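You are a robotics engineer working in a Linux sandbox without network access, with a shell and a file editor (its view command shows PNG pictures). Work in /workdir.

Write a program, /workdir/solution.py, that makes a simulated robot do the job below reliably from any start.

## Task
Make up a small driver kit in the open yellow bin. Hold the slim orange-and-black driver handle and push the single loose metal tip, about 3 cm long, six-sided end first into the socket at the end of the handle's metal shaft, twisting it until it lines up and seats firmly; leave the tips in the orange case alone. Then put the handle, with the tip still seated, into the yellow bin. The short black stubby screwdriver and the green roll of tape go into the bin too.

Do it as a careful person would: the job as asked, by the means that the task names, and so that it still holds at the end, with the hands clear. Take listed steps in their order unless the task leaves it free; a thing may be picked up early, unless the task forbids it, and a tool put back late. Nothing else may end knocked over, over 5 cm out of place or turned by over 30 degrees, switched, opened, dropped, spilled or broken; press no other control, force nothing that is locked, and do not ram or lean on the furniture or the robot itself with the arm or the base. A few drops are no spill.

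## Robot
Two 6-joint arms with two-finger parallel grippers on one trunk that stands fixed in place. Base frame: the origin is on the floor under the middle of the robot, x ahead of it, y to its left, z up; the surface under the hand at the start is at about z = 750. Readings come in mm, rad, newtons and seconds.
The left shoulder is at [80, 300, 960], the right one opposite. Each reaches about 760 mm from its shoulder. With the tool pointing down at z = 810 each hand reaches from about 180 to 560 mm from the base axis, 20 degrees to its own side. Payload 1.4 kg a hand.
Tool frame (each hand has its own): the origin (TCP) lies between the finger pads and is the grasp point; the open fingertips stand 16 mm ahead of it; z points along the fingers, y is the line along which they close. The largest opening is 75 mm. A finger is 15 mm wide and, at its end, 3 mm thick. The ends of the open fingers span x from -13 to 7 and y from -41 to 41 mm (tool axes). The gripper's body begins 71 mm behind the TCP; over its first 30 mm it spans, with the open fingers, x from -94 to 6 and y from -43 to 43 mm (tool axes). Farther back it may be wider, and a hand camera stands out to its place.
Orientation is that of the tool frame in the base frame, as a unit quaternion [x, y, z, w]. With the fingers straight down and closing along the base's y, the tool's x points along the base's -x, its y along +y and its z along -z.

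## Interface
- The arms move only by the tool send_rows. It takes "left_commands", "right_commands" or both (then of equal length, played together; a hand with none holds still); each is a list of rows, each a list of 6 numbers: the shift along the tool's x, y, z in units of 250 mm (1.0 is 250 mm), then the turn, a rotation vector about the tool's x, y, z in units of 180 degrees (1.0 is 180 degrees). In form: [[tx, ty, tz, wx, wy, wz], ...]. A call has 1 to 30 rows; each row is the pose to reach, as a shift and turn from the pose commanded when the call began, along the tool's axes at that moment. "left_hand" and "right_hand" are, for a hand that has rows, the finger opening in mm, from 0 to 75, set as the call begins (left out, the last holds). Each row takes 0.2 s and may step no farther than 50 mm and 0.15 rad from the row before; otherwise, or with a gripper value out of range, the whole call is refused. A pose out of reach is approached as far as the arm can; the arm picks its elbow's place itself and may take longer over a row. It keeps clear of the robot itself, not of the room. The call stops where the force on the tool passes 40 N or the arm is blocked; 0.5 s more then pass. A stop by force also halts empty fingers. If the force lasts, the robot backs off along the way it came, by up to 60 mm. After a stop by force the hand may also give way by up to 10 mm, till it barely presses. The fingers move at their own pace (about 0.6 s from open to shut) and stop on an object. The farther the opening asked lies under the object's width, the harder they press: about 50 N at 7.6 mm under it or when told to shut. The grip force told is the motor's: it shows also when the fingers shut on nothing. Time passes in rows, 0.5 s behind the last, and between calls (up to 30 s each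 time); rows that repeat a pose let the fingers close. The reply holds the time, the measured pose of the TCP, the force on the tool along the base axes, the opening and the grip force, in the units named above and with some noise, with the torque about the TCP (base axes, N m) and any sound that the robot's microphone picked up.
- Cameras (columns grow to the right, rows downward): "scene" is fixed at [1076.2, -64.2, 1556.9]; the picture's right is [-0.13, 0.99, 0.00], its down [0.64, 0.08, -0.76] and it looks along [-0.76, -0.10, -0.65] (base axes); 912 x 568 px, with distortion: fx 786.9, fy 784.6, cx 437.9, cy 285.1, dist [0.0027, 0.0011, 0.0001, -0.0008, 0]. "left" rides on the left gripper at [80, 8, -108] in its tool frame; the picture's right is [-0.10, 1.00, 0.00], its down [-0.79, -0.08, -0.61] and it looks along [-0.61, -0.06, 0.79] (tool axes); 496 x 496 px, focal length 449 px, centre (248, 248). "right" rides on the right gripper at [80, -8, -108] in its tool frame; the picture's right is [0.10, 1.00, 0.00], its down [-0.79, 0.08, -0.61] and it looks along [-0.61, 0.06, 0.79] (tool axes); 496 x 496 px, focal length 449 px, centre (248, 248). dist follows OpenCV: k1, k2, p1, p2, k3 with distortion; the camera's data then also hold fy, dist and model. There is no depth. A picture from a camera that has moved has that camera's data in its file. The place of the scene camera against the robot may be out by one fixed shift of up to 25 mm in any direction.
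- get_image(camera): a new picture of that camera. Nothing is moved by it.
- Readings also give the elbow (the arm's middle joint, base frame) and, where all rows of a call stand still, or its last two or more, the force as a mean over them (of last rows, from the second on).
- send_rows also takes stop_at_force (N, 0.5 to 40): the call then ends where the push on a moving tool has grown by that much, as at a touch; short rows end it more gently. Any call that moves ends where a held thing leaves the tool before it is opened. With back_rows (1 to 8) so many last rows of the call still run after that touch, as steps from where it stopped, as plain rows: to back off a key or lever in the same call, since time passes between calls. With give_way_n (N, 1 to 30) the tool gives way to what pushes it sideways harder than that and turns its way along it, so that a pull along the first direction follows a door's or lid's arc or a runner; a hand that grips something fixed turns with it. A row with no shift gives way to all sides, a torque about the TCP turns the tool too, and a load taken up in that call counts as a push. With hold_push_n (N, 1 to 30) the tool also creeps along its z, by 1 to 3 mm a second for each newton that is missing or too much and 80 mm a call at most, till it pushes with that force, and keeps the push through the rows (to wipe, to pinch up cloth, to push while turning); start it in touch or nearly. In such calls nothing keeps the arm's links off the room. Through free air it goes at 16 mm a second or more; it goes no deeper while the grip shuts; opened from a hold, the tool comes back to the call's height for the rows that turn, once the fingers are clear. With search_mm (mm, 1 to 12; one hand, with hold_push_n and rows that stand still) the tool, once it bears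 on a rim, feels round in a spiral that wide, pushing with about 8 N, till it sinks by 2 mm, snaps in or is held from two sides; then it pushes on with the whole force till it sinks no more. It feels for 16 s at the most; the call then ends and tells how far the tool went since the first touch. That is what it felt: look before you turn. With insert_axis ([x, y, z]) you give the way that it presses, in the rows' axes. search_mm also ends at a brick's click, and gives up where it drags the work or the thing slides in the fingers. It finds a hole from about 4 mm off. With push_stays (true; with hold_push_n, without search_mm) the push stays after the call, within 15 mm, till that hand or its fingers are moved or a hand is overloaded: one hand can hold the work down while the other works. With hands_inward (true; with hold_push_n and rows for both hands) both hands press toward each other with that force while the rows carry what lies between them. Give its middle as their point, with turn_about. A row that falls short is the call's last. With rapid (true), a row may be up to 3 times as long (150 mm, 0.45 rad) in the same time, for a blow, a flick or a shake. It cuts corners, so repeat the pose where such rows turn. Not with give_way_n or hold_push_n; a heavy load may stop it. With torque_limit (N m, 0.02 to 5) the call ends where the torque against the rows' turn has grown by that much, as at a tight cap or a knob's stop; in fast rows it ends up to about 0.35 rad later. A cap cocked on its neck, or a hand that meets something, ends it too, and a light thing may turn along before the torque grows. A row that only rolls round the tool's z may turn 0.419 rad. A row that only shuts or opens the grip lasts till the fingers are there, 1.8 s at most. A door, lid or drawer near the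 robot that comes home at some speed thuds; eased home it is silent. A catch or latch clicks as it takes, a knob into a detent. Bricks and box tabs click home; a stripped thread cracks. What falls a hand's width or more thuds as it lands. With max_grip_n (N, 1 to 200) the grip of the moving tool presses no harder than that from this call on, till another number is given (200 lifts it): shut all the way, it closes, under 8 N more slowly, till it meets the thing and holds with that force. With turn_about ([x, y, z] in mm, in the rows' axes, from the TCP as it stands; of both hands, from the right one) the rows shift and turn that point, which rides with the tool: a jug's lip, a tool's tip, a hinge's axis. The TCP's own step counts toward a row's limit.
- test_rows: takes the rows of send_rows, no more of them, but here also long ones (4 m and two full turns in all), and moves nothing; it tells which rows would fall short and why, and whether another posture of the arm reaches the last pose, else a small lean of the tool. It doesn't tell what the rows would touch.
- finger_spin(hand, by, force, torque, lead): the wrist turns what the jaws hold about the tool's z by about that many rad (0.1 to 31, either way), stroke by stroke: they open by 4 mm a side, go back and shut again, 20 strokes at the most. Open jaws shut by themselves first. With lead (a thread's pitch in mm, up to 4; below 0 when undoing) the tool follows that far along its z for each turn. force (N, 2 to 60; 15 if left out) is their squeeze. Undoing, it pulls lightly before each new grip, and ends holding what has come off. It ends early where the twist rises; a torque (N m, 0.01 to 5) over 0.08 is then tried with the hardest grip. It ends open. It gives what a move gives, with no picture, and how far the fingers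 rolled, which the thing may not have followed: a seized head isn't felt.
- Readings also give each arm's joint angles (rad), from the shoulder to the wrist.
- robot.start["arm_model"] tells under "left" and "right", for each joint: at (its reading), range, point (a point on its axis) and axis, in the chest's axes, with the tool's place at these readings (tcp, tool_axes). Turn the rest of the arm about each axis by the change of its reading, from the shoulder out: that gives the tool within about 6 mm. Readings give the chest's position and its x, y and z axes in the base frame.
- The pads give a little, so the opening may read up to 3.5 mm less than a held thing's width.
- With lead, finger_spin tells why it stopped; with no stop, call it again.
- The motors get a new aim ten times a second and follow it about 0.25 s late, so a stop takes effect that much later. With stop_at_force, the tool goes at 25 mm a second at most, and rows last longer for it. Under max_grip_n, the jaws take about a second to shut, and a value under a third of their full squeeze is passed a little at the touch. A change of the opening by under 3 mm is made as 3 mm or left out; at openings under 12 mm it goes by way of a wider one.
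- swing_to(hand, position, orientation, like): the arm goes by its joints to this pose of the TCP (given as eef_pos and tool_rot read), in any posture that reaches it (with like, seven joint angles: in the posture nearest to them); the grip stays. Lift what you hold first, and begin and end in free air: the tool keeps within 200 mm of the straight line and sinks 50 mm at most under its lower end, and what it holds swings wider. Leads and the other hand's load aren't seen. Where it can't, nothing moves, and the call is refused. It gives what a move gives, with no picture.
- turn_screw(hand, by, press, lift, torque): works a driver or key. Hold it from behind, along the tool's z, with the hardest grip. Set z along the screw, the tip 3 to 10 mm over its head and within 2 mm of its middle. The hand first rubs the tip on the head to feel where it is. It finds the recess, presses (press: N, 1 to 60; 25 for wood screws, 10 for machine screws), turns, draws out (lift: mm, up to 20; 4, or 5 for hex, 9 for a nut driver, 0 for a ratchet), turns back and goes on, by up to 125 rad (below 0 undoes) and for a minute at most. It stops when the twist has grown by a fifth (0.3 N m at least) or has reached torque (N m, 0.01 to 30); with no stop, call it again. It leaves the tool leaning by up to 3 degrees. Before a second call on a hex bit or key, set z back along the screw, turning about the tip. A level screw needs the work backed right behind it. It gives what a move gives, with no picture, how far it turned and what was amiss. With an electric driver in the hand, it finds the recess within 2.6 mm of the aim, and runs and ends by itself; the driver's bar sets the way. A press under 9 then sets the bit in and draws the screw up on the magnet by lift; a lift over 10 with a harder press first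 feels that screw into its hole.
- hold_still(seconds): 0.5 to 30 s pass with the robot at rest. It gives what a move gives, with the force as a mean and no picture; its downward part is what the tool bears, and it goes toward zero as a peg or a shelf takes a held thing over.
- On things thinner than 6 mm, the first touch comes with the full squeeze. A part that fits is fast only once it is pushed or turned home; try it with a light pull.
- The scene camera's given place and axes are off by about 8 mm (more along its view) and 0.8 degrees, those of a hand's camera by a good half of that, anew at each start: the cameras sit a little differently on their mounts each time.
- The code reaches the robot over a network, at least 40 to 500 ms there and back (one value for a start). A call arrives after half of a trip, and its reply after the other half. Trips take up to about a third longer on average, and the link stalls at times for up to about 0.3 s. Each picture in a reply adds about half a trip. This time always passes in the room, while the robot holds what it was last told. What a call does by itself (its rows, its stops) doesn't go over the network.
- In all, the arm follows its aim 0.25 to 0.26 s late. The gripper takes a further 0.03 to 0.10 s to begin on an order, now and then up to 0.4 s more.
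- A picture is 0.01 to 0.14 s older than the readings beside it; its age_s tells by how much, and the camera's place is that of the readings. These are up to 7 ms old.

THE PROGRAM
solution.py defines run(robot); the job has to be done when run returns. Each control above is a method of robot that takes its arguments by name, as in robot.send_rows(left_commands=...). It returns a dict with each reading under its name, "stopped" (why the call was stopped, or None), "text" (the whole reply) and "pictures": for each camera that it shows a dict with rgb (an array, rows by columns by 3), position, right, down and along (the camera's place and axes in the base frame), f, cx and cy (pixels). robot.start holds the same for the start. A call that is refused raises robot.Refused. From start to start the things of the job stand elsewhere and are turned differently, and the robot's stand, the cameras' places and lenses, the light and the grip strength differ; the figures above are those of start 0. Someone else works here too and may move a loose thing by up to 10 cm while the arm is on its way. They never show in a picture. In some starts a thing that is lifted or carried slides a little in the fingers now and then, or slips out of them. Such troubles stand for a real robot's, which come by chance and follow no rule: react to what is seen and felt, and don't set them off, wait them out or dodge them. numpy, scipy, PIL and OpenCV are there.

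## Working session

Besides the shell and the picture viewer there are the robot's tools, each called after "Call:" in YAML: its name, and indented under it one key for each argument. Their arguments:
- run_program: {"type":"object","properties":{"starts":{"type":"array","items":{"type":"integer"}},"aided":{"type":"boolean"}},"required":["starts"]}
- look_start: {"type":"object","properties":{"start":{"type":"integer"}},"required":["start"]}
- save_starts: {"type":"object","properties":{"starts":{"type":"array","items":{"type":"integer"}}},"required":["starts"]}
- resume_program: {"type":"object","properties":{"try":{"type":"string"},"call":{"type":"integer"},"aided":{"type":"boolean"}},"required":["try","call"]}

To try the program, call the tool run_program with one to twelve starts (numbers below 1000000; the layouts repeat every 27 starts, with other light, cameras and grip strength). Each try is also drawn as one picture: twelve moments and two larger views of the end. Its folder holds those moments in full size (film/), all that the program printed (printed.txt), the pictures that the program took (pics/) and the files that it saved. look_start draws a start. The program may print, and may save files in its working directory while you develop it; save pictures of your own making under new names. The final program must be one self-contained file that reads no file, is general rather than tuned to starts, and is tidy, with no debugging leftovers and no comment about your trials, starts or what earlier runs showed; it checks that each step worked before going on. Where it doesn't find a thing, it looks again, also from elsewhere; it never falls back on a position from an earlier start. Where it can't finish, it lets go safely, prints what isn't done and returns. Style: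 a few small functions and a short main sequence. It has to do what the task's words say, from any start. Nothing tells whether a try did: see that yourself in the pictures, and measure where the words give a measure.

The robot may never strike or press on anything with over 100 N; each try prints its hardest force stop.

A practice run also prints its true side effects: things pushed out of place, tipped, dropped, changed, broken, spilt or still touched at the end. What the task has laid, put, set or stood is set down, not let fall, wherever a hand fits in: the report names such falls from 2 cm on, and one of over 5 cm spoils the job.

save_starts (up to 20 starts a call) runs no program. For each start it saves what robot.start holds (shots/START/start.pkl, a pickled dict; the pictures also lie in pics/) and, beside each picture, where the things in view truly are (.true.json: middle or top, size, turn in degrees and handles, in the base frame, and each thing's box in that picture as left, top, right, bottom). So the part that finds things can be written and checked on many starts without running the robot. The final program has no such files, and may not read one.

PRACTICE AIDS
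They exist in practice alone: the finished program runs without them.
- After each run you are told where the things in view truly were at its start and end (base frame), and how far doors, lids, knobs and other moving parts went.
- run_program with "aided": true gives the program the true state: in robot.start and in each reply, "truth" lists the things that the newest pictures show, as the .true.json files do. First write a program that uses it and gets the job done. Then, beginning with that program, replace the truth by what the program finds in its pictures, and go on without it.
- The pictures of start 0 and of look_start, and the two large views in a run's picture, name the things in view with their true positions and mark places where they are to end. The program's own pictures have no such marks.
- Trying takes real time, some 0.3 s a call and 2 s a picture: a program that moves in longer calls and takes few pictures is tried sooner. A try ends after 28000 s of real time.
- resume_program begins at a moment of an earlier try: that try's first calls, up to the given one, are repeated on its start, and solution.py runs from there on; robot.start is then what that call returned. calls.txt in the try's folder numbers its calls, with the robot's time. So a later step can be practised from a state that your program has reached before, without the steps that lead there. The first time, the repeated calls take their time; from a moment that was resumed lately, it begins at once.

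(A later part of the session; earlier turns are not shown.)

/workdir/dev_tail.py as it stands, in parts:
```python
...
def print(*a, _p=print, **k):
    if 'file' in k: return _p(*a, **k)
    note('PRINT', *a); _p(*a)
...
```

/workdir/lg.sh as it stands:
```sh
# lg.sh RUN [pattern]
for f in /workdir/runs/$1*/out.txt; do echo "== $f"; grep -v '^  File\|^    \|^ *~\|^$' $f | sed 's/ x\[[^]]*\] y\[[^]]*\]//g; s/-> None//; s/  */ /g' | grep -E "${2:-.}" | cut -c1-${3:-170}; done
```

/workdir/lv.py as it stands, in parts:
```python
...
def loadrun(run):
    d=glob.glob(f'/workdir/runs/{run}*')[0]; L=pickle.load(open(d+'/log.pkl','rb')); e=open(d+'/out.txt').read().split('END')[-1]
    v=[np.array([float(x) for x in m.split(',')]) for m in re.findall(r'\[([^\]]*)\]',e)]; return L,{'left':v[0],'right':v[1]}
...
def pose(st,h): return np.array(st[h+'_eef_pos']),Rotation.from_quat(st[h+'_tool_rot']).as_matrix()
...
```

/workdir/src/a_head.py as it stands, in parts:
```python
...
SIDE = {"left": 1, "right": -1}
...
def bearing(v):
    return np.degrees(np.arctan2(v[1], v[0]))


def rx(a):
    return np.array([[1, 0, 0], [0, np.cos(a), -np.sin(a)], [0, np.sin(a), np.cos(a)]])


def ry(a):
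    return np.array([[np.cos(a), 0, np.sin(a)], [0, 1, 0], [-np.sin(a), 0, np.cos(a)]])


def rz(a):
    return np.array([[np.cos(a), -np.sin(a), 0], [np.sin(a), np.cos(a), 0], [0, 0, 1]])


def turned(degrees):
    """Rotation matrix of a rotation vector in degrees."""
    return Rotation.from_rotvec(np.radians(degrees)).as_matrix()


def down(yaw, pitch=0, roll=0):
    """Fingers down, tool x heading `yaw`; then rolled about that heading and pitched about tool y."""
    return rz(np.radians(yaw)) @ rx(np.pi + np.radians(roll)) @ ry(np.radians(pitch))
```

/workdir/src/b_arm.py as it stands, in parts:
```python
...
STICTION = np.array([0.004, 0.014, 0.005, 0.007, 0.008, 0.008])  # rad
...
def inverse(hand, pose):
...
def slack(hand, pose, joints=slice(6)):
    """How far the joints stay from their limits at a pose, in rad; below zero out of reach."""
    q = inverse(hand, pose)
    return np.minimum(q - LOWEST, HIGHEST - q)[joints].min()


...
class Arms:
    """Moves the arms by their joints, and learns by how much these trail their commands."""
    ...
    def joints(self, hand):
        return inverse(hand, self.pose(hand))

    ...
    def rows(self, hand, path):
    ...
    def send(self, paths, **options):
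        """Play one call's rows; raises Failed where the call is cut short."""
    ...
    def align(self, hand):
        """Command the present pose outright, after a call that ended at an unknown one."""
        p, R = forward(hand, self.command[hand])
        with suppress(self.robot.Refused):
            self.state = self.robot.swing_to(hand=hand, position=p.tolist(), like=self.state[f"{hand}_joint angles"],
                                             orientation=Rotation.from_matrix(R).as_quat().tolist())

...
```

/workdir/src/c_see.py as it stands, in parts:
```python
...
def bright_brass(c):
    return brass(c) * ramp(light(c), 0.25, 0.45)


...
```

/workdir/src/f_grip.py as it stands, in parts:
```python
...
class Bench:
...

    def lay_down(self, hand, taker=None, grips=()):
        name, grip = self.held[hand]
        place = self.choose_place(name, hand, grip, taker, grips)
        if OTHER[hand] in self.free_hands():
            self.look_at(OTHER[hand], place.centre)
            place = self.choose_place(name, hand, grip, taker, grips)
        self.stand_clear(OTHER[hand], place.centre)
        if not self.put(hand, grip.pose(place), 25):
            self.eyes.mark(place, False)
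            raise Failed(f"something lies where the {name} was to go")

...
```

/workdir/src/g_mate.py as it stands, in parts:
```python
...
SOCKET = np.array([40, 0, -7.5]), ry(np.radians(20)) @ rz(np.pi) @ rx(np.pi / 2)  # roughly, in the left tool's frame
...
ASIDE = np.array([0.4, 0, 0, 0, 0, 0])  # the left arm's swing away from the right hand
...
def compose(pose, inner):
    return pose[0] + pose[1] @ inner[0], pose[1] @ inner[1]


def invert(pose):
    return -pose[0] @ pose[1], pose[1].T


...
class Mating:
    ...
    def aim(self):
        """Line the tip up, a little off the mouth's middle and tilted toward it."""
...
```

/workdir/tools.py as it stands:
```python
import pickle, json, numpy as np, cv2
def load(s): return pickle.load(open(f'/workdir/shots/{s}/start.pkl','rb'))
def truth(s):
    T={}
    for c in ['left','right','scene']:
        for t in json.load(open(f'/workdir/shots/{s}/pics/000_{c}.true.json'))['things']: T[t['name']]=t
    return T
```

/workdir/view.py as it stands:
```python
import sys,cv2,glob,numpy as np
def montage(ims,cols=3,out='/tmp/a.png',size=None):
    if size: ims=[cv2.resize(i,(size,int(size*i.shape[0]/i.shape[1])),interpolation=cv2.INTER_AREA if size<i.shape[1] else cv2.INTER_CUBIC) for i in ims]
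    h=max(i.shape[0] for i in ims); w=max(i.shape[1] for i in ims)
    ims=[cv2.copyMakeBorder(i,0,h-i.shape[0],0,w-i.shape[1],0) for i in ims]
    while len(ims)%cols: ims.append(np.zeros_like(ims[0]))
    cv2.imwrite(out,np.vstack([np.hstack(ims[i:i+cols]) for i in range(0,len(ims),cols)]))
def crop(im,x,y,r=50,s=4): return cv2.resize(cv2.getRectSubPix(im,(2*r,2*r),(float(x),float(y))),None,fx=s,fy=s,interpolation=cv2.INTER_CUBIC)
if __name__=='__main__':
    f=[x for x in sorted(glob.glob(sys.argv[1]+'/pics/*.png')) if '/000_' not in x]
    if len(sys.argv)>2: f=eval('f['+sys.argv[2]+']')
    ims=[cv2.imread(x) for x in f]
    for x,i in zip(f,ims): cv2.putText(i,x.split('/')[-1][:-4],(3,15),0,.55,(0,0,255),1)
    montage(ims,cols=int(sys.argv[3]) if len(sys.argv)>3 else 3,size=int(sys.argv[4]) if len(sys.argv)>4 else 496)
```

View /tmp/a.png

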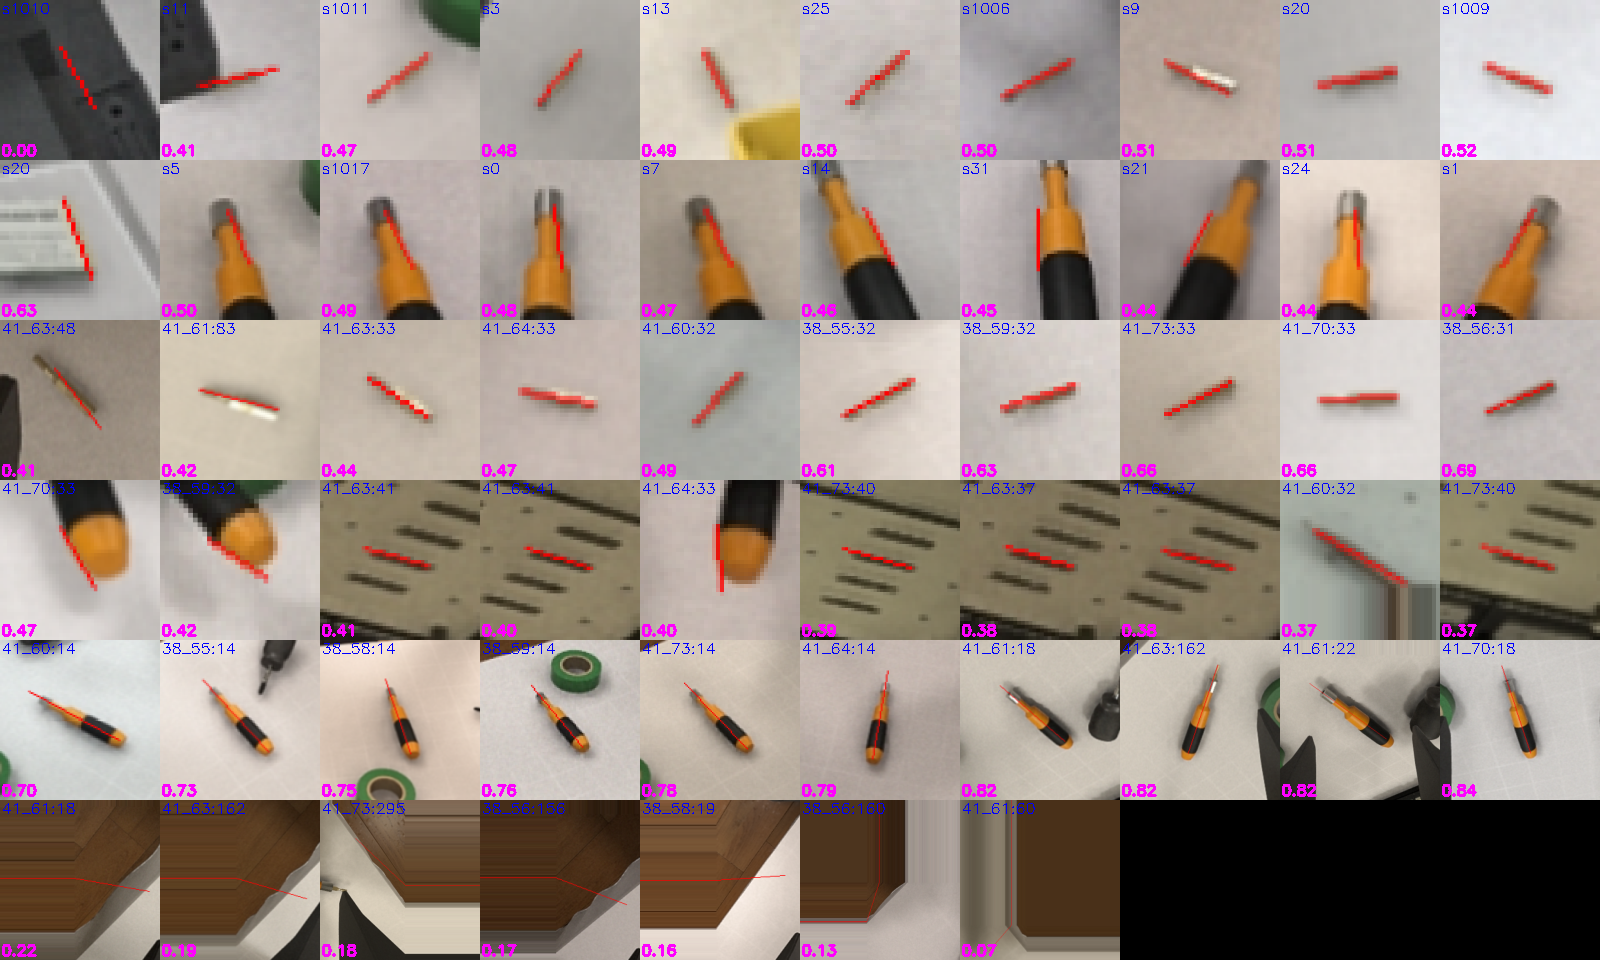

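```bash
cd /workdir; sed -i 's/return brass(c) \* ramp(light(c), 0.25, 0.45)/return brass(c) * ramp(light(c), 0.17, 0.32)/' src/c_see.py; (FROM=41 python t_det.py tip h &  python t_det.py tip s; wait); sh lg.sh 041_start60 'meet|measure|look |place |press|STOP|PRINT|test' 175 | head -60
```

```text
tip h true 28 [0.42, 0.46, 0.69, 0.89, 0.95] false [0.59, 0.58, 0.55, 0.55, 0.49, 0.47, 0.44, 0.42, 0.4, 0.36, 0.36, 0.35]
tip s true 60 [0.48, 0.5, 0.56, 0.67, 0.75] false [0.63, 0.5, 0.5, 0.48, 0.48, 0.46, 0.46, 0.46, 0.44, 0.44, 0.44, 0.43]
== /workdir/runs/041_start60/out.txt
[65] measure socket [43.6 0.1 -8.8] [ 0.2 0. -0.3] tip [18.4 -0.3 14. ] [30. -0.1 -0.3]
[75] meet [472.7 158.6 833.8]
[77] measure socket [43.6 0.1 -8.8] [-1.2 0.2 -0.3] tip [18.4 -0.2 14. ] [30. 0.1 0.4]
[79] place (-24, 0, -1) (0, 10, 0) 4 off [-22.8 -0.9 -1.1] [] gap 3.0
[81] look 28 -> inf shift [0. 0. 0.] bend [0. 0. 0.] off [-22.8 -0.9 -1.1]
[82] place (-15, 0, -1) (0, 10, 0) 4 off [-14.3 -0.6 -1.5] [] gap 3.0
[84] look 28 -> 3.94 shift [1.2 1.4 3.5] bend [5.3 6.5 4.6] off [-14. 4.6 0.7]
[85] place (-6, 0, -1) (0, 10, 0) 1.50 off [-5.5 -0.6 -1.4] [] gap 3.0
[87] look 8 -> 0.64 shift [0.8 1.9 3.5] bend [4.5 5.2 5.1] off [-4.8 -0.7 -1.5]
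[93] place (-1.50, 0, -1) (0, 10, 0) 0.60 off [-2. 1.1 -1.4] [] gap 3.0
[94] press (0.50, 0, -1) (0, 10, 0) (0, 0, 0) 3 off [ 0.1 1.1 -1.3] [] gap 3.0
[95] press (0, 0, -1) (0, 10, 0) (1.50, 0, 0) 5 off [ 2. -0.2 -1.3] [] gap 3.0
[96] press (0.30, 0, 0) (0, 10, 0) (1.50, 0, 1.20) off [ 12.5 -11.6 2.6] [] gap 3.0
[97] press (0.50, 0, 0) (0, 0, 0) (1.50, 0, 0.50) 10 off [ 20.2 -10.2 4.8] [] gap 3.0
[98] press (-25, 0, 0) [0. 0. 0.] (0, 0, 0) off [-21. -3.4 -0.5] [] gap 3.0
[100] measure socket [43.6 0.2 -8.8] [-1.2 0.2 -0.3] tip [18.4 -0.1 14. ] [30. 0.1 0.4]
[101] place (-24, 0, -1) (0, 10, 0) 4 off [-21.9 1.6 -0.7] [] gap 3.0
[103] look 28 -> inf shift [0.8 1.9 3.5] bend [4.5 5.2 5.1] off [-21.9 1.6 -0.7]
[104] place (-15, 0, -1) (0, 10, 0) 4 off [-13. 0.1 -0.5] [] gap 3.0
[106] look 28 -> 1.47 shift [0.5 0.5 3.7] bend [4.8 5.6 5.5] off [-13.5 -0.3 0.9]
[109] place (-6, 0, -1) (0, 10, 0) 1.50 off [-6.6 -1.3 -0.4] [] gap 3.0
[111] look 8 -> 0.25 shift [0.4 0.7 3.7] bend [5. 5.9 5.5] off [-6.4 -1.2 -0.5]
[117] place (-1.50, 0, -1) (0, 10, 0) 0.60 off [-2.2 1.4 -1.3] [] gap 3.0
[118] press (0.50, 0, -1) (0, 10, 0) (0, 0, 0) 3 off [-0.6 -3.3 -1.9] [] gap 3.0
[119] press (0, 0, -1) (0, 10, 0) (1.50, 0, 0) 5 off [12.1 -7.9 -3.1] [] gap 3.0
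[120] press (0.30, 0, 0) (0, 10, 0) (1.50, 0, 1.20) off [ 15.6 -16. 1.4] [] gap 3.0
[121] press (0.50, 0, 0) (0, 0, 0) (1.50, 0, 0.50) 10 off [ 19.2 -12. 1. ] [] gap 3.0
[122] press (-25, 0, 0) [0. 0. 0.] (0, 0, 0) off [-21.7 -4.5 -1.2] [] gap 3.0
[124] measure socket [43.5 0.2 -8.7] [-1.1 0.2 -0.3] tip [18.4 -0. 14. ] [30. 0.1 0.4]
[126] place (-24, 0, -1) (0, 10, 0) 4 off [-23.1 2.4 0.2] [] gap 2.6
[128] look 28 -> inf shift [0.4 0.7 3.7] bend [5. 5.9 5.5] off [-23.1 2.4 0.2]
[130] place (-15, 0, -1) (0, 10, 0) 4 off [-15. -0. -1.6] [] gap 2.6
[132] look 28 -> 0.61 shift [-0. 1.1 4. ] bend [4.4 5.1 5.3] off [-14.4 -0. -1.8]
[137] place (-6, 0, -1) (0, 10, 0) 1.50 off [-5.8 0.5 -0.8] [] gap 2.6
[139] look 8 -> 0.67 shift [0.4 1.3 3.5] bend [4.8 5.7 5. ] off [-6. 0.3 -1.4]
[145] place (-1.50, 0, -1) (0, 10, 0) 0.60 off [-1.8 1. -2. ] [] gap 2.6
[146] press (0.50, 0, -1) (0, 10, 0) (0, 0, 0) 3 off [-0. -0.8 -2. ] [] gap 2.6
[147] press (0, 0, -1) (0, 10, 0) (1.50, 0, 0) 5 off [ 1.8 -4.2 -3.8] [] gap 2.6
[148] press (0.30, 0, 0) (0, 10, 0) (1.50, 0, 1.20) off [ 17.4 -17.5 1.2] [] gap 2.6
[149] press (0.50, 0, 0) (0, 0, 0) (1.50, 0, 0.50) 10 off [ 20.6 -10.3 3.6] [] gap 2.6
[150] press (-25, 0, 0) [0. 0. 0.] (0, 0, 0) off [-19.5 -6.1 0.9] [] gap 2.6
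[152] measure socket [43.5 0.2 -8.7] [ 0.4 0.2 -0.3] tip [18.6 0.1 14. ] [30. -0.1 -0.3]
[153] place (-24, 0, -1) (0, 10, 0) 4 off [-23.9 -1.8 -2.5] [] gap 2.6
[155] look 28 -> inf shift [0.4 1.3 3.5] bend [4.8 5.7 5. ] off [-23.9 -1.8 -2.5]
[156] place (-15, 0, -1) (0, 10, 0) 4 off [-14.7 1.7 -0.9] [] gap 2.6
[158] look 28 -> 0.51 shift [0. 1.3 3.9] bend [4.9 5.7 5.2] off [-14.4 1.9 -0.5]
[160] place (-6, 0, -1) (0, 10, 0) 1.50 off [-8.1 0.4 -0.5] [] gap 2.6
[162] look 8 -> 0.62 shift [0.4 1.1 3.5] bend [4.7 5.5 5.3] off [-8.6 0.1 -0.7]
[168] place (-1.50, 0, -1) (0, 10, 0) 0.60 off [-3.3 -1. -0.9] [] gap 2.6
[169] press (0.50, 0, -1) (0, 10, 0) (0, 0, 0) 3 off [-0.2 -1.1 -1.2] [] gap 2.6
[170] press (0, 0, -1) (0, 10, 0) (1.50, 0, 0) 5 off [ 2.1 -1.1 -2.2] [] gap 2.6
[171] press (0.30, 0, 0) (0, 10, 0) (1.50, 0, 1.20) off [ 1.9 -6.8 1.6] [] gap 2.6
[172] press (0.50, 0, 0) (0, 0, 0) (1.50, 0, 0.50) 10 off [19.5 -9.9 4.4] [] gap 2.6
[173] press (-25, 0, 0) [0. 0. 0.] (0, 0, 0) off [-20.3 -3. 0.8] [] gap 2.6
[174] STOP None ['row 1 (row 1: the arm would meet the other arm; short by 7.0 mm and 0.0 rad)']
[174] PRINT Setback: a move was cut short: out of reach.
[177] STOP None ['row 1 (row 1: the arm would meet the other arm; short by 13.0 mm and 0.017 rad)']
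[179] measure socket [43.5 0.2 -8.7] [ 1.9 0.2 -0.3] tip [18.6 0.1 14. ] [30. -0.1 -0.3]
[188] meet [470.4 160. 832.8]
```

```bash
cd /workdir; cat > ms.py <<'E'
# per meeting: place, joints, result of each entry
from lv import *
np.set_printoptions(precision=2)
for pat in sys.argv[1:]:
 for d in sorted(glob.glob(f'runs/{pat}*')):
  run=d[5:]; L,place=loadrun(run); o=None
  for line in open(d+'/out.txt'):
    m=re.search(r'\[(\d+)\] meet .*None (\[.*?\]) x(\[.*?\]) y(\[.*?\])',line)
    if m:
        if o: print(o)
        st=next(e[3] for e in L if e[0]>int(m[1]) and e[1]!='geo'); x,y=eval(m[3]),eval(m[4])
        o=f"{run[1:3]}_{run.split('start')[1]} {m[2]} yaw{bearing(x):.0f} R{inverse('right',pose(st,'right'))} L{inverse('left',pose(st,'left'))} "; o=re.sub(' +',' ',o)
    elif o:
        if 'press  (-25' in line or 'press (-25' in line: o+='x'
        if 'HEARD' in line and 'snap' in line: o+='S'
        if 'STOP' in line: o+='!'
        if re.search('PRINT.*(cameras|socket does not)',line): o+='C'
        if re.search('lay_down',line): print(o); o=None
  if o: print(o)
E
python ms.py 033 038 041;  sh lg.sh 041_start64 'meet|place |press|STOP|PRINT' 150 | head -40
```

```text
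33_28 [421.3 69.2 830. ] yaw-29 R[ 0.96 0.48 2.1 -0.24 -0.07 -1.64] L[-0.32 0.83 1.39 0.6 0.71 -0.07] xS
33_29 [391.1 40.4 831.5] yaw-41 R[ 1.04 0.54 1.93 0.2 0.11 -1.41] L[-0.47 0.75 1.46 0.65 0.58 0.07] xxxx
33_29 [393. 191.9 830.1] yaw-17 R[ 1.14 0.73 1.99 -0.63 -0.14 -1.62] L[0.08 0.74 1.76 0.57 1.07 0.12] C
33_30 [362.5 -51.3 833.9] yaw-41 R[ 0.97 0.21 2.33 0.09 0.05 -1.48] L[-0.64 0.88 1.26 0.59 0.62 -0.18] S
33_31 [329.9 40.1 831.3] yaw-41 R[ 1.22 0.37 2.31 -0.29 0.25 -1.3 ] L[-0.45 0.7 1.68 0.51 0.85 -0.01] !!
33_31 [360.7 38.7 828.6] yaw-29 R[ 1.07 0.35 2.38 -0.36 0. -1.59] L[-0.4 0.68 1.73 0.32 0.77 -0.23] S
38_55 [441.7 71. 829. ] yaw-29 R[ 0.92 0.53 2.04 -0.21 -0.1 -1.66] L[-0.28 0.97 1.17 0.73 0.81 -0.04] xS
38_56 [412.1 220.3 829.2] yaw-29 R[ 1.15 0.85 1.69 -0.46 0.07 -1.52] L[0.09 0.99 1.28 1.2 1.02 0.59] C
38_56 [378.5 70.5 829.1] yaw-41 R[ 1.1 0.56 1.81 0.25 0.13 -1.37] L[-0.42 0.69 1.58 0.66 0.6 0.13] S
38_58 [348.7 -80.4 831.5] yaw-41 R[ 0.95 0.07 2.72 -0.44 0.07 -1.49] L[-0.66 0.98 1.15 0.59 0.75 -0.26] xS
38_59 [441.9 40. 831.9] yaw-41 R[ 0.94 0.5 2.07 -0.23 0.06 -1.53] L[-0.35 1.08 0.95 0.95 0.84 0.13] S
41_60 [472.7 158.6 833.8] yaw-41 R[ 1.02 1.03 0.92 0.66 0.07 -1.42] L[-0.19 1.01 0.94 1.1 0.62 0.42] xxxx!!
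41_60 [470.4 160. 832.8] yaw-41 R[ 1.01 1.01 0.92 0.64 0.07 -1.42] L[-0.18 1.04 0.9 1.15 0.64 0.42] C
41_60 [442.4 158.2 832.4] yaw-41 R[ 1.06 0.97 1.1 0.57 0.1 -1.38] L[-0.17 0.98 1.07 1.09 0.72 0.42] xxxx
41_61 [411.2 157.8 832.5] yaw-41 R[ 1.14 0.76 1.59 0.01 0.2 -1.35] L[-0.16 0.95 1.19 1.09 0.83 0.46] xS
41_63 [410.9 39.8 830.8] yaw-41 R[ 1. 0.54 1.85 0.25 0.06 -1.44] L[-0.46 0.91 1.17 0.82 0.58 0.08] xS
41_64 [440.2 129.9 826. ] yaw-41 R[ 1.06 0.72 1.67 -0.04 0.14 -1.43] L[-0.2 1.07 0.97 1.13 0.83 0.39] !!
41_64 [411.7 129.6 829.5] yaw-41 R[ 1.13 0.72 1.98 -0.6 0.24 -1.42] L[-0.18 1.05 1.08 1.16 0.95 0.44] !!
41_70 [379.7 159.3 828.4] yaw-41 R[ 1.21 0.72 1.67 -0.03 0.24 -1.32] L[-0.16 0.8 1.47 0.94 0.82 0.43] S
41_73 [412. 69.9 831.5] yaw-41 R[ 1.05 0.52 2.04 -0.21 0.13 -1.43] L[-0.33 1. 1.1 0.94 0.86 0.2 ] x!!!
41_73 [410.2 220.6 833.9] yaw-41 R[ 1.19 0.97 1.2 0.2 0.23 -1.34] L[-0.02 0.96 1.17 1.24 0.81 0.65] !!!
41_73 [408.4 68.8 825.4] yaw-41 R[ 1.05 0.55 2.04 -0.21 0.13 -1.42] L[-0.33 1.03 1.1 0.97 0.88 0.21] S
== /workdir/runs/041_start64/out.txt
 [64] STOP None ["row 1 (row 1: the arm can't take that pose from this posture; short by 0.0 mm and 0.052 rad)"]
[64] PRINT Setback: a move was cut short: out of reach.
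[104] meet [440.2 129.9 826. ]
[107] STOP None ['row 18 (row 18: the arm would meet the other arm; short by 21.0 mm and 0.105 rad)']
[107] !! place Failed('a move was cut short: out of reach')
[108] STOP None ['row 1 (row 1: the arm would meet the other arm; short by 8.0 mm and 0.0 rad)']
[108] PRINT Setback: a move was cut short: out of reach.
 [112] choose_place handle left G(0,-20,7,0,0) None () -> handle[510. 320.] 120 s0.00 
 [124] choose_place tip right G(0,0,-4.7,0,0) None () -> tip[420. -10.] 300 s0.00 
 [133] choose_place tip right G(0,0,-4.7,0,0) None () -> tip[420. -10.] 300 s0.00 
[203] meet [411.7 129.6 829.5]
[206] STOP None ["row 7 (row 7: the arm would meet the robot's body; short by 5.0 mm and 0.087 rad)"]
[206] !! place Failed('a move was cut short: out of reach')
[207] STOP None ["row 1 (row 1: the arm would meet the robot's body; short by 16.0 mm and 0.0 rad)"]
[207] PRINT Setback: a move was cut short: out of reach.
 [211] choose_place handle left G(0,-20,7,0,0) None () -> handle[480. 320.] 260 s0.00 
 [225] choose_place tip right G(0,0,-4.7,0,0) None () -> tip[420. -10.] 300 s0.00 
 [234] choose_place tip right G(0,0,-4.7,0,0) None () -> tip[420. -10.] 300 s0.00 
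[253] PRINT Not done: the handle is not in the bin.
[258] PRINT Setback: the stubby cannot be reached.
[266] PRINT Setback: the stubby cannot be reached.
[282] PRINT Setback: the stubby cannot be reached.
[294] PRINT Not done: the stubby is not in the bin.
 [313] choose_place tape left G(90,-20,4.0,24,0) right list24 -> tape[390. 110.] 340 s0.00 
 [321] choose_place tape left G(90,-20,4.0,24,0) right list24 -> tape[390. 110.] 120 s0.00 
[370] PRINT Not done: the tip is not seated in the handle.
```

```bash
cd /workdir; wc -l fine.py fine2.py soft.py exp_ins.py; for r in runs/00[3-9]_start0 runs/01[0-8]_start0 runs/02[1-9]_start0; do echo "$r $(wc -l < $r/printed.txt) $(grep -o 'search_mm\|hold_push_n\|give_way_n\|dither' $r/solution.py | sort | uniq -c | tr '\n' ' ')"; done; cat fine2.py | head -50
```

```text
  124 fine.py
  101 fine2.py
   51 soft.py
   26 exp_ins.py
  302 total
runs/003_start0 43 
runs/004_start0 71 
runs/005_start0 0       2 dither 
runs/006_start0 0 
runs/007_start0 0       1 hold_push_n 
runs/008_start0 0       1 dither 
runs/009_start0 0 
runs/010_start0 20       2 hold_push_n       1 search_mm 
runs/011_start0 0       2 hold_push_n       1 search_mm 
runs/012_start0 0 
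runs/013_start0 0       2 hold_push_n       1 search_mm 
runs/014_start0 0       2 hold_push_n       1 search_mm 
runs/015_start0 0       2 hold_push_n       1 search_mm 
runs/016_start0 0       2 hold_push_n       1 search_mm 
runs/017_start0 0       2 hold_push_n       1 search_mm 
runs/018_start0 0       2 hold_push_n       1 search_mm 
runs/021_start0 0 
runs/022_start0 0 
runs/023_start0 0 
runs/024_start0 0 
runs/025_start0 0 
runs/026_start0 0 
runs/027_start0 6 
runs/028_start0 2 
runs/029_start0 1 
from scipy import ndimage as ndi
class View:
    def __init__(s,rgb,origin,axes,f=449.4):
        s.origin,s.axes,s.f=origin,axes,f
        im=rgb.astype(np.float32); hi=im.max(2); sat=1-im.min(2)/(hi+1)
        pale=(sat<.3)&(hi>np.percentile(hi,60))&(hi<250)
        s.im=im/(np.median(im[pale],0) if pale.sum()>200 else np.full(3,170.)).astype(np.float32)
    def pixel(s,X):
        u=(X-s.origin)@s.axes; return u[...,:2]/u[...,2:]*s.f+247.5
    def sample(s,X):
        uv=s.pixel(X).astype(np.float32); return cv2.remap(s.im,uv,None,cv2.INTER_LINEAR,borderMode=cv2.BORDER_CONSTANT,borderValue=(0,0,0))
    def frame(s,X,d):
        n=unit(np.cross(d,X-s.origin)); return n,np.cross(d,n)
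def warmth(c): return (c[...,0]-c[...,2])/(c[...,0]+c[...,2]+.1)
def hue(c): return (c[...,1]-c[...,2])/np.maximum(c[...,0]-c[...,2],.02)
def ramp(v,a,b): return np.clip((v-a)/(b-a),0,1)
def orange(c): return ramp(warmth(c),.3,.5)*ramp(hue(c),.72,.62)
def brass(c): return ramp(warmth(c),.05,.13)*ramp(warmth(c),.6,.45)*ramp(hue(c),.35,.55)
def strip(v,X,d,n,s,t): return v.sample(X+s[:,None,None]*d+t[None,:,None]*n)
def find_end(v,X,d,across,colour,radius,length,reach):
    """The end of a coloured rod that runs from near X along d."""
    px=.2; s=np.arange(-reach-4,reach+length,px); t=np.arange(-reach-radius-2,reach+radius+2,px)
    m=colour(strip(v,X,d,across,s,t)).astype(np.float32)
    S,T=np.meshgrid(np.arange(-4,length,px),np.arange(-radius-2,radius+2,px),indexing='ij')
    rod=(S>0)&(abs(T)<radius); front=(S<0)&(abs(T)<radius); sides=(S>0)&(abs(T)>radius)
    k=rod/rod.sum()-.5*front/front.sum()-.5*sides/sides.sum()
    sc=cv2.matchTemplate(m,k.astype(np.float32),cv2.TM_CCORR); i,j=np.unravel_index(sc.argmax(),sc.shape)
    return sc[i,j],X+d*(i*px-reach)+across*(j*px-reach)
def fit_rod(v,X,d,parts):
    radii=[p[2] for p in parts]
    for reach in (.9,.6,.4):
        n,_=v.frame(X,d); A=[];y=[];W=[]
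        for k,(s0,s1,_) in enumerate(parts):
            s=np.arange(s0,s1,.2)
            for side in (-1,1):
                t=side*radii[k]+np.arange(-reach,reach,.03)
                g=np.linalg.norm(strip(v,X,d,n,s,t+.2)-strip(v,X,d,n,s,t-.2),axis=2)
                g=ndi.gaussian_filter(g,(1,3),mode='nearest'); i=g.argmax(1)
                a=np.zeros((len(s),2+len(parts))); a[:,0]=1; a[:,1]=s; a[:,2+k]=side
                A.append(a); y.append(t[i]-side*radii[k]); W.append(np.minimum(g.max(1),.15)/.15*(i>0)*(i<len(t)-1))
        A,y,W=np.vstack(A),np.concatenate(y),np.concatenate(W); w=W
        for scale in (.4,.3,.2,.15,.1,.1):
            x=np.linalg.solve(A.T@(A*w[:,None])+np.diag([.01,.1]+[2.]*len(parts)),A.T@(w*y)); w=W/(1+((y-A@x)/scale)**2)**2
        X,d=X+n*x[0],unit(d+n*x[1]); radii=radii+x[2:]
    return w.mean(),X,d,radii
def hex_points(tw,apothem):
    a=tw+np.pi/6+np.repeat(np.arange(6),5)*np.pi/3; k=np.tile(np.linspace(-.42,.42,5),6)
    nor=np.c_[np.cos(a),np.sin(a)]; return apothem*(nor+k[:,None]*nor[:,::-1]*[-1,1]),nor
def find_hole(v,X,d,reach):
    n,m=v.frame(X,d); best=(-9,)
```

```bash
cd /workdir; sed -n '/def run/,$p' runs/005_start0/solution.py | head -45; ls runs/005_start0; head -c 2500 runs/005_start0/*.txt | cut -c1-200 | tail -32; sed -n '/def run/,$p' runs/010_start0/solution.py | head -30; cut -c1-260 runs/010_start0/printed.txt | head -20
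```

```text
def run(robot):
    b=B(robot); h='right'
    # side view of the left fingers
    b.go('left',[420,120,850],down(180),gap=20)
    b.go('right',[400,-150,900],down(260))
    for i in range(2): b.go('right',[400,-20,830],down(270,-35))
    b.pic('right')
    b.go('right',[400,-120,900],down(270,-35))
    b.pic('right')
    b.go('left',[400,300,900],down(180))
    b.go('right',[400,-100,900],down(200))
    P=np.array([400,0,880.]); F=down(180,0,40)
    for i in range(3): b.go('right',P,F)
    print(b.s['right_joint angles'])
    rng=np.random.default_rng(0)
    def trial(name,mk):
        E=[]; tot=np.zeros(3)
        for i in range(9):
            d=rng.uniform(-.6,.6,3) if i else np.zeros(3); tot+=d
            p0,R0=b.pose(h); q=ik(h,p0,R0)
            rows=[rel(p0,R0,*fk(h,q+dq)[:2])+np.r_[d,0,0,0] for dq in mk(q)]
            b.rows(h,rows); p,R=b.pose(h)
            if i==0: pa,Ra=p,R
            E.append(np.r_[Ra.T@(p-pa)-tot,np.degrees(Rot.from_matrix(Ra.T@R).as_rotvec())])
        print(name,'std',np.std(E[1:],0),'mean',np.mean(E[1:],0)); print(np.array(E)[:,:3].T)
    D=np.array([1,1,-1,1,1,1])*np.array([.025,.025,.025,.04,.04,.04])
    trial('back fast',lambda q:[D,D,0*D])
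    trial('back slow',lambda q:[D,D]+[D*k for k in np.linspace(.8,0,5)])
    trial('back ease',lambda q:[D,D]+[D*k for k in (.5,.25,.12,.05,0,0)])
    trial('dither',lambda q:[D*(-1)**i*k for i,k in enumerate(np.linspace(1,0,12))])
    trial('dither long',lambda q:[D*(-1)**(i//2)*k for i,k in enumerate(np.repeat(np.linspace(.7,0,14),2))])
    def ax(q):
        p,R,_=fk(h,q); return [ik(h,p-R[:,0]*s,R)-q for s in (15,15,12,9,6,3,0)]
    trial('axial',ax)
    b.save()
calls.txt
film
film.png
log.pkl
out.txt
pics
printed.txt
solution.py
left t 11.9 err [ 2.1 -0.1 -3.7] [0.46 0.34 0.46] None [5.6, -0.9, 0.7] 19.5
right t 14.9 err [2.2 1.  9.4] [ 1.25 -1.18  0.39] None [-5.3, -4.4, -1.3] 74.9
right t 16.3 err [ -0.1 -59.9  18.6] [24.64  3.58 11.88] None [-11.0, -9.9, -2.9] 74.9
right t 17.3 err [  0.4 -59.6  16.7] [24.18  3.51 12.01] None [-8.0, -6.9, -2.5] 74.9
right t 18.3 err [  0.6 -59.2  16.3] [23.85  3.13 11.65] None [-6.8, -6.6, -1.7] 74.9
[0.667, 0.958, 0.0, 0.785, 1.534, 1.817, 0.471]
back fast std [4.09 1.13 3.43 1.35 0.23 0.1 ] mean [4.6  1.02 4.93 1.96 0.08 0.26]
[[ 0.   -0.16 -1.68  0.56  5.37  8.86  9.29  7.1   7.45]
 [ 0.   -0.27 -0.25 -0.45  1.74  2.39  2.43  1.6   0.97]
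 [ 0.    0.5   0.39  0.97  6.28  9.15  7.81  7.06  7.32]]
back slow std [1.39 0.5  0.89 0.51 0.17 0.19] mean [ 1.42  1.26 -0.5   0.91 -0.27  0.35]
[[ 0.   -1.6   0.69  1.63  2.27  1.41  3.56  2.03  1.32]
 [ 0.    0.46  0.49  1.4   1.4   1.51  1.28  1.54  2.01]
 [ 0.   -1.8  -0.96 -0.58  1.25 -0.13  0.27 -0.92 -1.13]]
back ease std [2.69 1.24 1.32 1.06 0.24 0.21] mean [ 3.9   1.15  2.83  1.03 -0.03 -0.01]
[[ 0.    1.02  0.14  2.22  3.9   4.    4.2   7.06  8.65]
 [ 0.   -0.61 -0.13  0.37  0.88  1.04  1.81  2.66  3.19]
 [ 0.    2.2   1.3   2.19  1.8   2.91  2.5   5.67  4.04]]
dither std [0.29 0.41 1.   0.12 0.12 0.07] mean [-0.1  -0.15 -0.47 -0.03  0.03  0.07]
[[ 0.    0.17  0.12 -0.24 -0.1  -0.02  0.05 -0.8  -0.01]
 [ 0.    0.2  -0.23 -0.8  -0.53 -0.2  -0.07  0.63 -0.2 ]
 [ 0.    1.64 -0.03 -0.83 -1.31 -0.41 -1.74 -1.17  0.14]]
dither long std [0.35 0.19 0.56 0.11 0.08 0.18] mean [-0.09 -1.02 -1.13  0.17 -0.    0.25]
[[ 0.   -0.05  0.44  0.08  0.29 -0.02 -0.62 -0.33 -0.53]
 [ 0.   -1.23 -1.04 -1.   -1.12 -0.87 -0.59 -1.19 -1.08]
 [ 0.   -1.49 -1.24 -0.98 -1.31 -0.8  -0.67 -0.28 -2.27]]
axial std [6.88 1.11 2.15 0.31 0.49 0.11] mean [-16.36  -1.18   5.8   -0.64  -0.79   0.22]
[[  0.    -6.05  -8.67 -11.37 -14.96 -18.17 -21.23 -24.14 -26.32]
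 [  0.     0.17  -0.09  -0.25  -1.    -0.65  -2.13  -2.77  -2.69]
 [  0.     2.68   3.05   4.84   5.02   8.3    6.18   7.59   8.71]]

==> runs/005_start0/printed.txt <==
def run(robot):
    b,P,err,look,approach=setup(robot); h='right'
    p,R=b.pose(h); b.go(h,p+R@[9,2,0],R)
    look(); approach(7); approach(4); look(); approach(2); look()
    for i in range(8):
        approach(1,turn=i<2); F,Bp,o,w=err()
        if np.linalg.norm((F.T@o)[1:])<.25: break
    look()
    b.rows(h,[np.zeros(6)]*10,hold_push_n=5,insert_axis=[1,0,0]); err('push'); look()
    b.rows(h,[np.zeros(6)]*3,hold_push_n=12,insert_axis=[1,0,0],search_mm=2); err('search'); print(b.s['text'][:300]); look()
    b.save()
Traceback (most recent call last):
  File "solution.py", line 228, in run
    look(); approach(7); approach(4); look(); approach(2); look()
            ~~~~~~~~^^^
  File "solution.py", line 223, in approach
    b.rows('right',[rel(p,R,pt-u*k,Q@R) for k in back],**kw); err('app')
    ~~~~~~^^^^^^^^^^^^^^^^^^^^^^^^^^^^^^^^^^^^^^^^^^^^^^^^^^
  File "solution.py", line 195, in rows
    s.s=s.r.send_rows(**a,**k); return s.s
        ~~~~~~~~~~~~~^^^^^^^^^
Refused: row 1 steps farther than a row can; nothing moved
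```

```bash
cd /workdir; sh lg.sh 041_start63 'meet' 100; cat src/a_head.py src/b_arm.py > solution.py; cat >> solution.py <<'E'
np.set_printoptions(precision=1, suppress=True, linewidth=250)
def run(robot):
    a=Arms(robot); out=[]
    for h,js in (('right',range(6)),('left',(0,2,3,4))):
        a.align(h); c=a.command[h].copy()
        for j in js:
            step=STICTION[j]/3; q0=a.joints(h); tr=[]; oth=0
            for k in [*range(1,11),*range(9,-7,-1),0]:
                a.send({h:[c+step*k*np.eye(6)[j]]}); d=(a.joints(h)-q0)*1000; tr.append(d[j]); oth=max(oth,abs(np.delete(d,j)).max())
            print(h,j,f'step {step*1000:.1f} others {oth:.1f}',np.array(tr))
E
```

```text
== /workdir/runs/041_start63/out.txt
[92] meet [410.9 39.8 830.8]
```

Call:
resume_program:
  try: "041_start63"
  call: 92

```text
start 63: the program ran to its end; ended at 407 s after 272 calls; force stops 0; side effects: bit is still touched; bit handle is still touched; picture: runs/043_start63/film.png
truly, at the start (base frame, mm): bit handle middle [470.0, 200.0, 759.0], turned -90.0 degrees; parts bin middle [507.0, -228.0, 816.0], turned 91.0 degrees; insulating tape middle [472.0, 128.0, 759.0], turned 85.0 degrees; stubby screwdriver middle [416.0, 439.0, 766.0], turned -131.0 degrees; tweezers leg middle [602.0, 353.0, 754.0], turned to -0.0 degrees (shut 0.0, open 6.0); tweezers middle [608.0, 356.0, 754.0], turned 90.0 degrees; steel parts dish middle [680.0, 400.0, 759.0], turned 86.0 degrees; T10 star bit middle [430.0, -15.0, 752.0], turned -90.0 degrees; soldering iron plug middle [665.0, -370.0, 807.0], turned 90.0 degrees; bench socket switch middle [665.0, -449.0, 789.0], turned to -14.0 degrees (shut -14.0, open 14.0)
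truly, at the end (base frame, mm): bit handle middle [453.0, 15.0, 825.0], turned -127.0 degrees; parts bin middle [507.0, -228.0, 816.0], turned 91.0 degrees; insulating tape middle [472.0, 128.0, 759.0], turned 85.0 degrees; stubby screwdriver middle [416.0, 439.0, 766.0], turned -131.0 degrees; T10 star bit middle [378.0, 60.0, 813.0], turned 64.0 degrees; laptop bottom shell middle [781.0, 83.0, 775.0], turned 90.0 degrees; laptop display middle [796.0, 69.0, 758.0], turned 90.0 degrees; tweezers middle [608.0, 356.0, 754.0], turned 90.0 degrees; tweezers leg middle [602.0, 353.0, 754.0], turned to -0.0 degrees (shut 0.0, open 6.0); soldering iron cord middle [781.0, -177.0, 778.0]; disc drive tray middle [783.0, -204.0, 764.0], slid to 0.0 (shut 0.0, open 95.0); disc drive middle [794.0, -207.0, 765.0], turned 97.0 degrees; palm rest middle [802.0, -211.0, 756.0], turned 90.0 degrees; display hinge rail middle [840.0, -115.0, 754.0], turned 177.0 degrees; soldering iron plug middle [665.0, -370.0, 807.0], turned 90.0 degrees; steel parts dish middle [680.0, 400.0, 759.0], turned 86.0 degrees
truly, parts that move: tweezers leg turns from 0 (shut) to 6 (open) degrees: -0 at the start, -0 to -0 on the way, -0 at the end; bench socket switch turns from -14 (shut) to 14 (open) degrees: -14 at the start, -14 to -14 on the way, -14 at the end; disc drive tray slides from 0 (shut) to 95 (open) mm: 0 at the start, 0 to 0 on the way, 0 at the end
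right 0 step 1.3 others 4.1 [ 1.5  1.8  2.7  3.   3.1  4.7  4.6  7.9  7.3  8.8  8.8  8.3  7.4  7.1  7.7  6.6  5.   4.8  3.8  3.4  3.5  3.1  0.2 -0.1 -0.1 -2.7  1.8]
right 1 step 4.7 others 5.3 [ -1.    0.6   1.9  10.   10.7  17.8  23.3  26.   33.9  34.4  35.2  34.1  34.5  35.   34.7  31.6  29.   27.4  18.2  16.9  12.5   3.6   2.1  -2.   -9.3 -12.3  -9.5]
right 2 step 1.7 others 11.2 [-0.8 -0.8  1.1  1.5 10.2 10.7 13.1 15.5 16.5 19.  17.8 17.4 17.7 16.3 15.2 15.2 10.   9.3  9.3  6.   5.2 -2.8 -0.6 -4.7 -6.9 -7.5 -6.9]
right 3 step 2.3 others 10.8 [ -2.2  -2.5  -1.5  -2.3  10.3  11.3  10.1   8.1  10.8   8.4   8.4  11.5  10.6   7.7   8.1  10.2  11.3   8.8  -1.5  -1.5  -1.7   1.2  -1.9 -12.5  -9.4 -12.3 -14.2]
right 4 step 2.7 others 14.2 [  1.7   2.    1.4   1.4  11.7  11.4  10.9  13.5  13.5  24.8  23.4  23.9  23.4  23.4  12.1  12.2  12.8  12.8   4.2   4.1   3.9  -1.  -11.5  -9.6 -11.8 -11.7  -2.6]
right 5 step 2.7 others 3.9 [ -1.8  -1.8  -1.8   4.7   4.7   8.4  11.7  11.2  12.7  18.9  18.3  18.3  16.7  16.7  16.7  11.2  11.2  11.8  11.8   5.4   5.3  -1.4  -2.2  -2.2 -10.7 -10.5  -1.7]
left 0 step 1.3 others 20.0 [ 0.8  1.4  2.   3.2  4.1  5.3  7.5  7.6  9.5  9.5  9.6  9.7  8.9  9.   6.2  8.1  5.8  5.7  5.   2.8  1.1  1.1 -1.3 -1.4 -2.9 -5.6 -2.4]
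left 2 step 1.7 others 10.8 [ -1.   -2.9  -3.   -3.5  -1.1   8.4   8.4   7.    8.1   8.1   8.1   8.1   9.1   5.7   1.8   0.6  -2.7  -4.8  -4.7  -4.1  -3.2  -7.6  -7.8 -14.1 -22.3 -25.5 -20.6]
left 3 step 2.3 others 16.0 [ -1.9  -1.8  -2.1   6.1   6.9   6.8   8.4  14.2  14.5  12.1  13.7  14.4  14.9  15.3  12.6   3.    8.9   9.7  -4.8  -5.5  -6.2  -5.5  -7.3  -6.6 -15.6 -17.  -12.4]
left 4 step 2.7 others 12.5 [-2.5 -0.2 -0.2 -0.2  5.7  4.5  4.2  8.1  8.4 12.6 12.4 12.5 14.2 14.6 14.8 14.8  9.6  9.5  9.9  5.9  6.4  6.3  1.5  1.6 -8.1 -8.3 -5.5]
```

```bash
cd /workdir; cat src/a_head.py src/b_arm.py src/c_see.py src/d_bin.py src/e_eyes.py src/f_grip.py src/g_mate.py > solution.py; cat >> solution.py <<'E'
np.set_printoptions(precision=2, suppress=True, linewidth=250)
def run(robot):
    a=Arms(robot)
    for h in SIDE: a.align(h)
    tip=np.array([18.3,0,14.]),np.eye(3)
    def hands(mouth,phi,depth,tilt):
        socket=SOCKET[0],ry(np.radians(20))@rz(np.pi)@rx(np.radians(phi))
        return compose(mouth,invert(socket)),compose(compose(mouth,(np.array([depth,0,0]),turned([0,tilt,0]))),invert(tip))
    for x,y,yaw in ((400,20,-41),(400,20,-60),(400,20,-25)):
      for phi in (60,75,90,105,120,135):
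        o=[]
        for rr in (phi/2-10,phi/2+10):
          mouth=np.array([x,y,835.]),down(yaw,0,rr)
          for tilt in (0,17):
            depths=[-90,-90,*range(-40,61,5)]
            P=[hands(mouth,phi,d,tilt) for d in depths]
            L=[inverse('left',p[0]) for p in P]; R=[inverse('right',p[1]) for p in P]
            L=[a.aim('left')+ASIDE,L[0]+ASIDE]+L; R=[a.aim('right'),R[0]]+R; depths=[-200,-200]+depths
            t=robot.test_rows(**a.rows('left',L),**a.rows('right',R))['text']
            m=[(depths[int(k)-1],w) for k,w in re.findall(r'row (\d+): the arm ([^;]*)',t)]; m=[k for k in m if k[0]>-200]
            o.append(f'r{rr:.0f} t{tilt} sl{min(slack("left",P[9][0]),slack("right",P[9][1])):.2f}: {min(m)[0] if m else "ok"} {min(m)[1][-9:] if m else ""}'.ljust(34))
        print(x,y,yaw,'phi',phi,*o)
    print(t[:400])
E
```

```text
(no output)
```

Call:
resume_program:
  try: "041_start63"
  call: 92

```text
start 63: the program ran to its end; ended at 167 s after 74 calls; force stops 0; side effects: bit is still touched; bit handle is still touched; picture: runs/044_start63/film.png
truly, at the start (base frame, mm): bit handle middle [470.0, 200.0, 759.0], turned -90.0 degrees; parts bin middle [507.0, -228.0, 816.0], turned 91.0 degrees; insulating tape middle [472.0, 128.0, 759.0], turned 85.0 degrees; stubby screwdriver middle [416.0, 439.0, 766.0], turned -131.0 degrees; tweezers leg middle [602.0, 353.0, 754.0], turned to -0.0 degrees (shut 0.0, open 6.0); tweezers middle [608.0, 356.0, 754.0], turned 90.0 degrees; steel parts dish middle [680.0, 400.0, 759.0], turned 86.0 degrees; T10 star bit middle [430.0, -15.0, 752.0], turned -90.0 degrees; soldering iron plug middle [665.0, -370.0, 807.0], turned 90.0 degrees; bench socket switch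 middle [665.0, -449.0, 789.0], turned to -14.0 degrees (shut -14.0, open 14.0)
truly, at the end (base frame, mm): bit handle middle [454.0, 15.0, 828.0], turned -127.0 degrees; parts bin middle [507.0, -228.0, 816.0], turned 91.0 degrees; insulating tape middle [472.0, 128.0, 759.0], turned 85.0 degrees; stubby screwdriver middle [416.0, 439.0, 766.0], turned -131.0 degrees; T10 star bit middle [379.0, 60.0, 812.0], turned 61.0 degrees; laptop bottom shell middle [781.0, 83.0, 775.0], turned 90.0 degrees; laptop display middle [796.0, 69.0, 758.0], turned 90.0 degrees; tweezers middle [608.0, 356.0, 754.0], turned 90.0 degrees; disc drive eject button middle [729.0, -228.0, 765.0], slid to -0.0 (shut 0.0, open 2.0); soldering iron cord middle [781.0, -177.0, 778.0]; disc drive tray middle [783.0, -204.0, 764.0], slid to 0.0 (shut 0.0, open 95.0); disc drive middle [794.0, -207.0, 765.0], turned 97.0 degrees; palm rest middle [802.0, -211.0, 756.0], turned 90.0 degrees; display hinge rail middle [840.0, -115.0, 754.0], turned 177.0 degrees; soldering iron plug middle [665.0, -370.0, 807.0], turned 90.0 degrees
truly, parts that move: tweezers leg turns from 0 (shut) to 6 (open) degrees: -0 at the start, -0 to -0 on the way, -0 at the end; bench socket switch turns from -14 (shut) to 14 (open) degrees: -14 at the start, -14 to -14 on the way, -14 at the end; disc drive eject button slides from 0 (shut) to 2 (open) mm: -0 at the start, -0 to -0 on the way, -0 at the end; disc drive tray slides from 0 (shut) to 95 (open) mm: 0 at the start, 0 to 0 on the way, 0 at the end
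62 t17 sl0.60: ok                
400 20 -41 phi 120 r50 t0 sl0.29: ok                  r50 t17 sl0.29: ok                 r70 t0 sl0.26: ok                  r70 t17 sl0.37: ok                
400 20 -41 phi 135 r58 t0 sl0.17: ok                  r58 t17 sl0.17: ok                 r78 t0 sl-0.03: ok                 r78 t17 sl0.10: ok                
400 20 -60 phi 60 r20 t0 sl0.10: -90 other arm       r20 t17 sl0.10: ok                 r40 t0 sl0.52: ok                  r40 t17 sl0.52: ok                
400 20 -60 phi 75 r28 t0 sl-0.35: -90 other arm      r28 t17 sl-0.35: ok                r48 t0 sl0.40: ok                  r48 t17 sl0.40: ok                
400 20 -60 phi 90 r35 t0 sl-0.35: -90 other arm      r35 t17 sl-0.35: -90 other arm     r55 t0 sl0.24: ok                  r55 t17 sl0.24: ok                
400 20 -60 phi 105 r42 t0 sl-0.35: -90 other arm      r42 t17 sl-0.35: -90 other arm     r62 t0 sl0.01: ok                  r62 t17 sl0.01: ok                
400 20 -60 phi 120 r50 t0 sl-0.44: ok                 r50 t17 sl-0.44: -90 other arm     r70 t0 sl-0.35: ok                 r70 t17 sl-0.35: ok               
400 20 -60 phi 135 r58 t0 sl-0.66: ok                 r58 t17 sl-0.66: -90 other arm     r78 t0 sl-0.35: ok                 r78 t17 sl-0.35: ok               
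400 20 -25 phi 60 r20 t0 sl0.23: ok                  r20 t17 sl0.35: ok                 r40 t0 sl0.24: ok                  r40 t17 sl0.36: ok                
400 20 -25 phi 75 r28 t0 sl0.23: ok                  r28 t17 sl0.35: ok                 r48 t0 sl0.26: ok                  r48 t17 sl0.37: ok                
400 20 -25 phi 90 r35 t0 sl0.23: ok                  r35 t17 sl0.35: ok                 r55 t0 sl0.28: ok                  r55 t17 sl0.38: ok                
400 20 -25 phi 105 r42 t0 sl0.24: ok                  r42 t17 sl0.36: ok                 r62 t0 sl0.31: ok                  r62 t17 sl0.40: ok                
400 20 -25 phi 120 r50 t0 sl0.26: ok                  r50 t17 sl0.37: ok                 r70 t0 sl0.26: ok                  r70 t17 sl0.20: ok                
400 20 -25 phi 135 r58 t0 sl0.26: ok                  r58 t17 sl0.26: ok                 r78 t0 sl-0.05: ok                 r78 t17 sl-0.07: ok               
right hand would fall short: row 2, 3, 4, 5, 6, 7, 8, 9, 10, 11, 12, 13, 14, 15, 16, 17, 18, 19, 20, 21, 22, 23, 24, 25 (row 2: the arm would meet the robot's body; short by 13.0 mm and 0.14 rad; another posture of the arm reaches the last pose)
```

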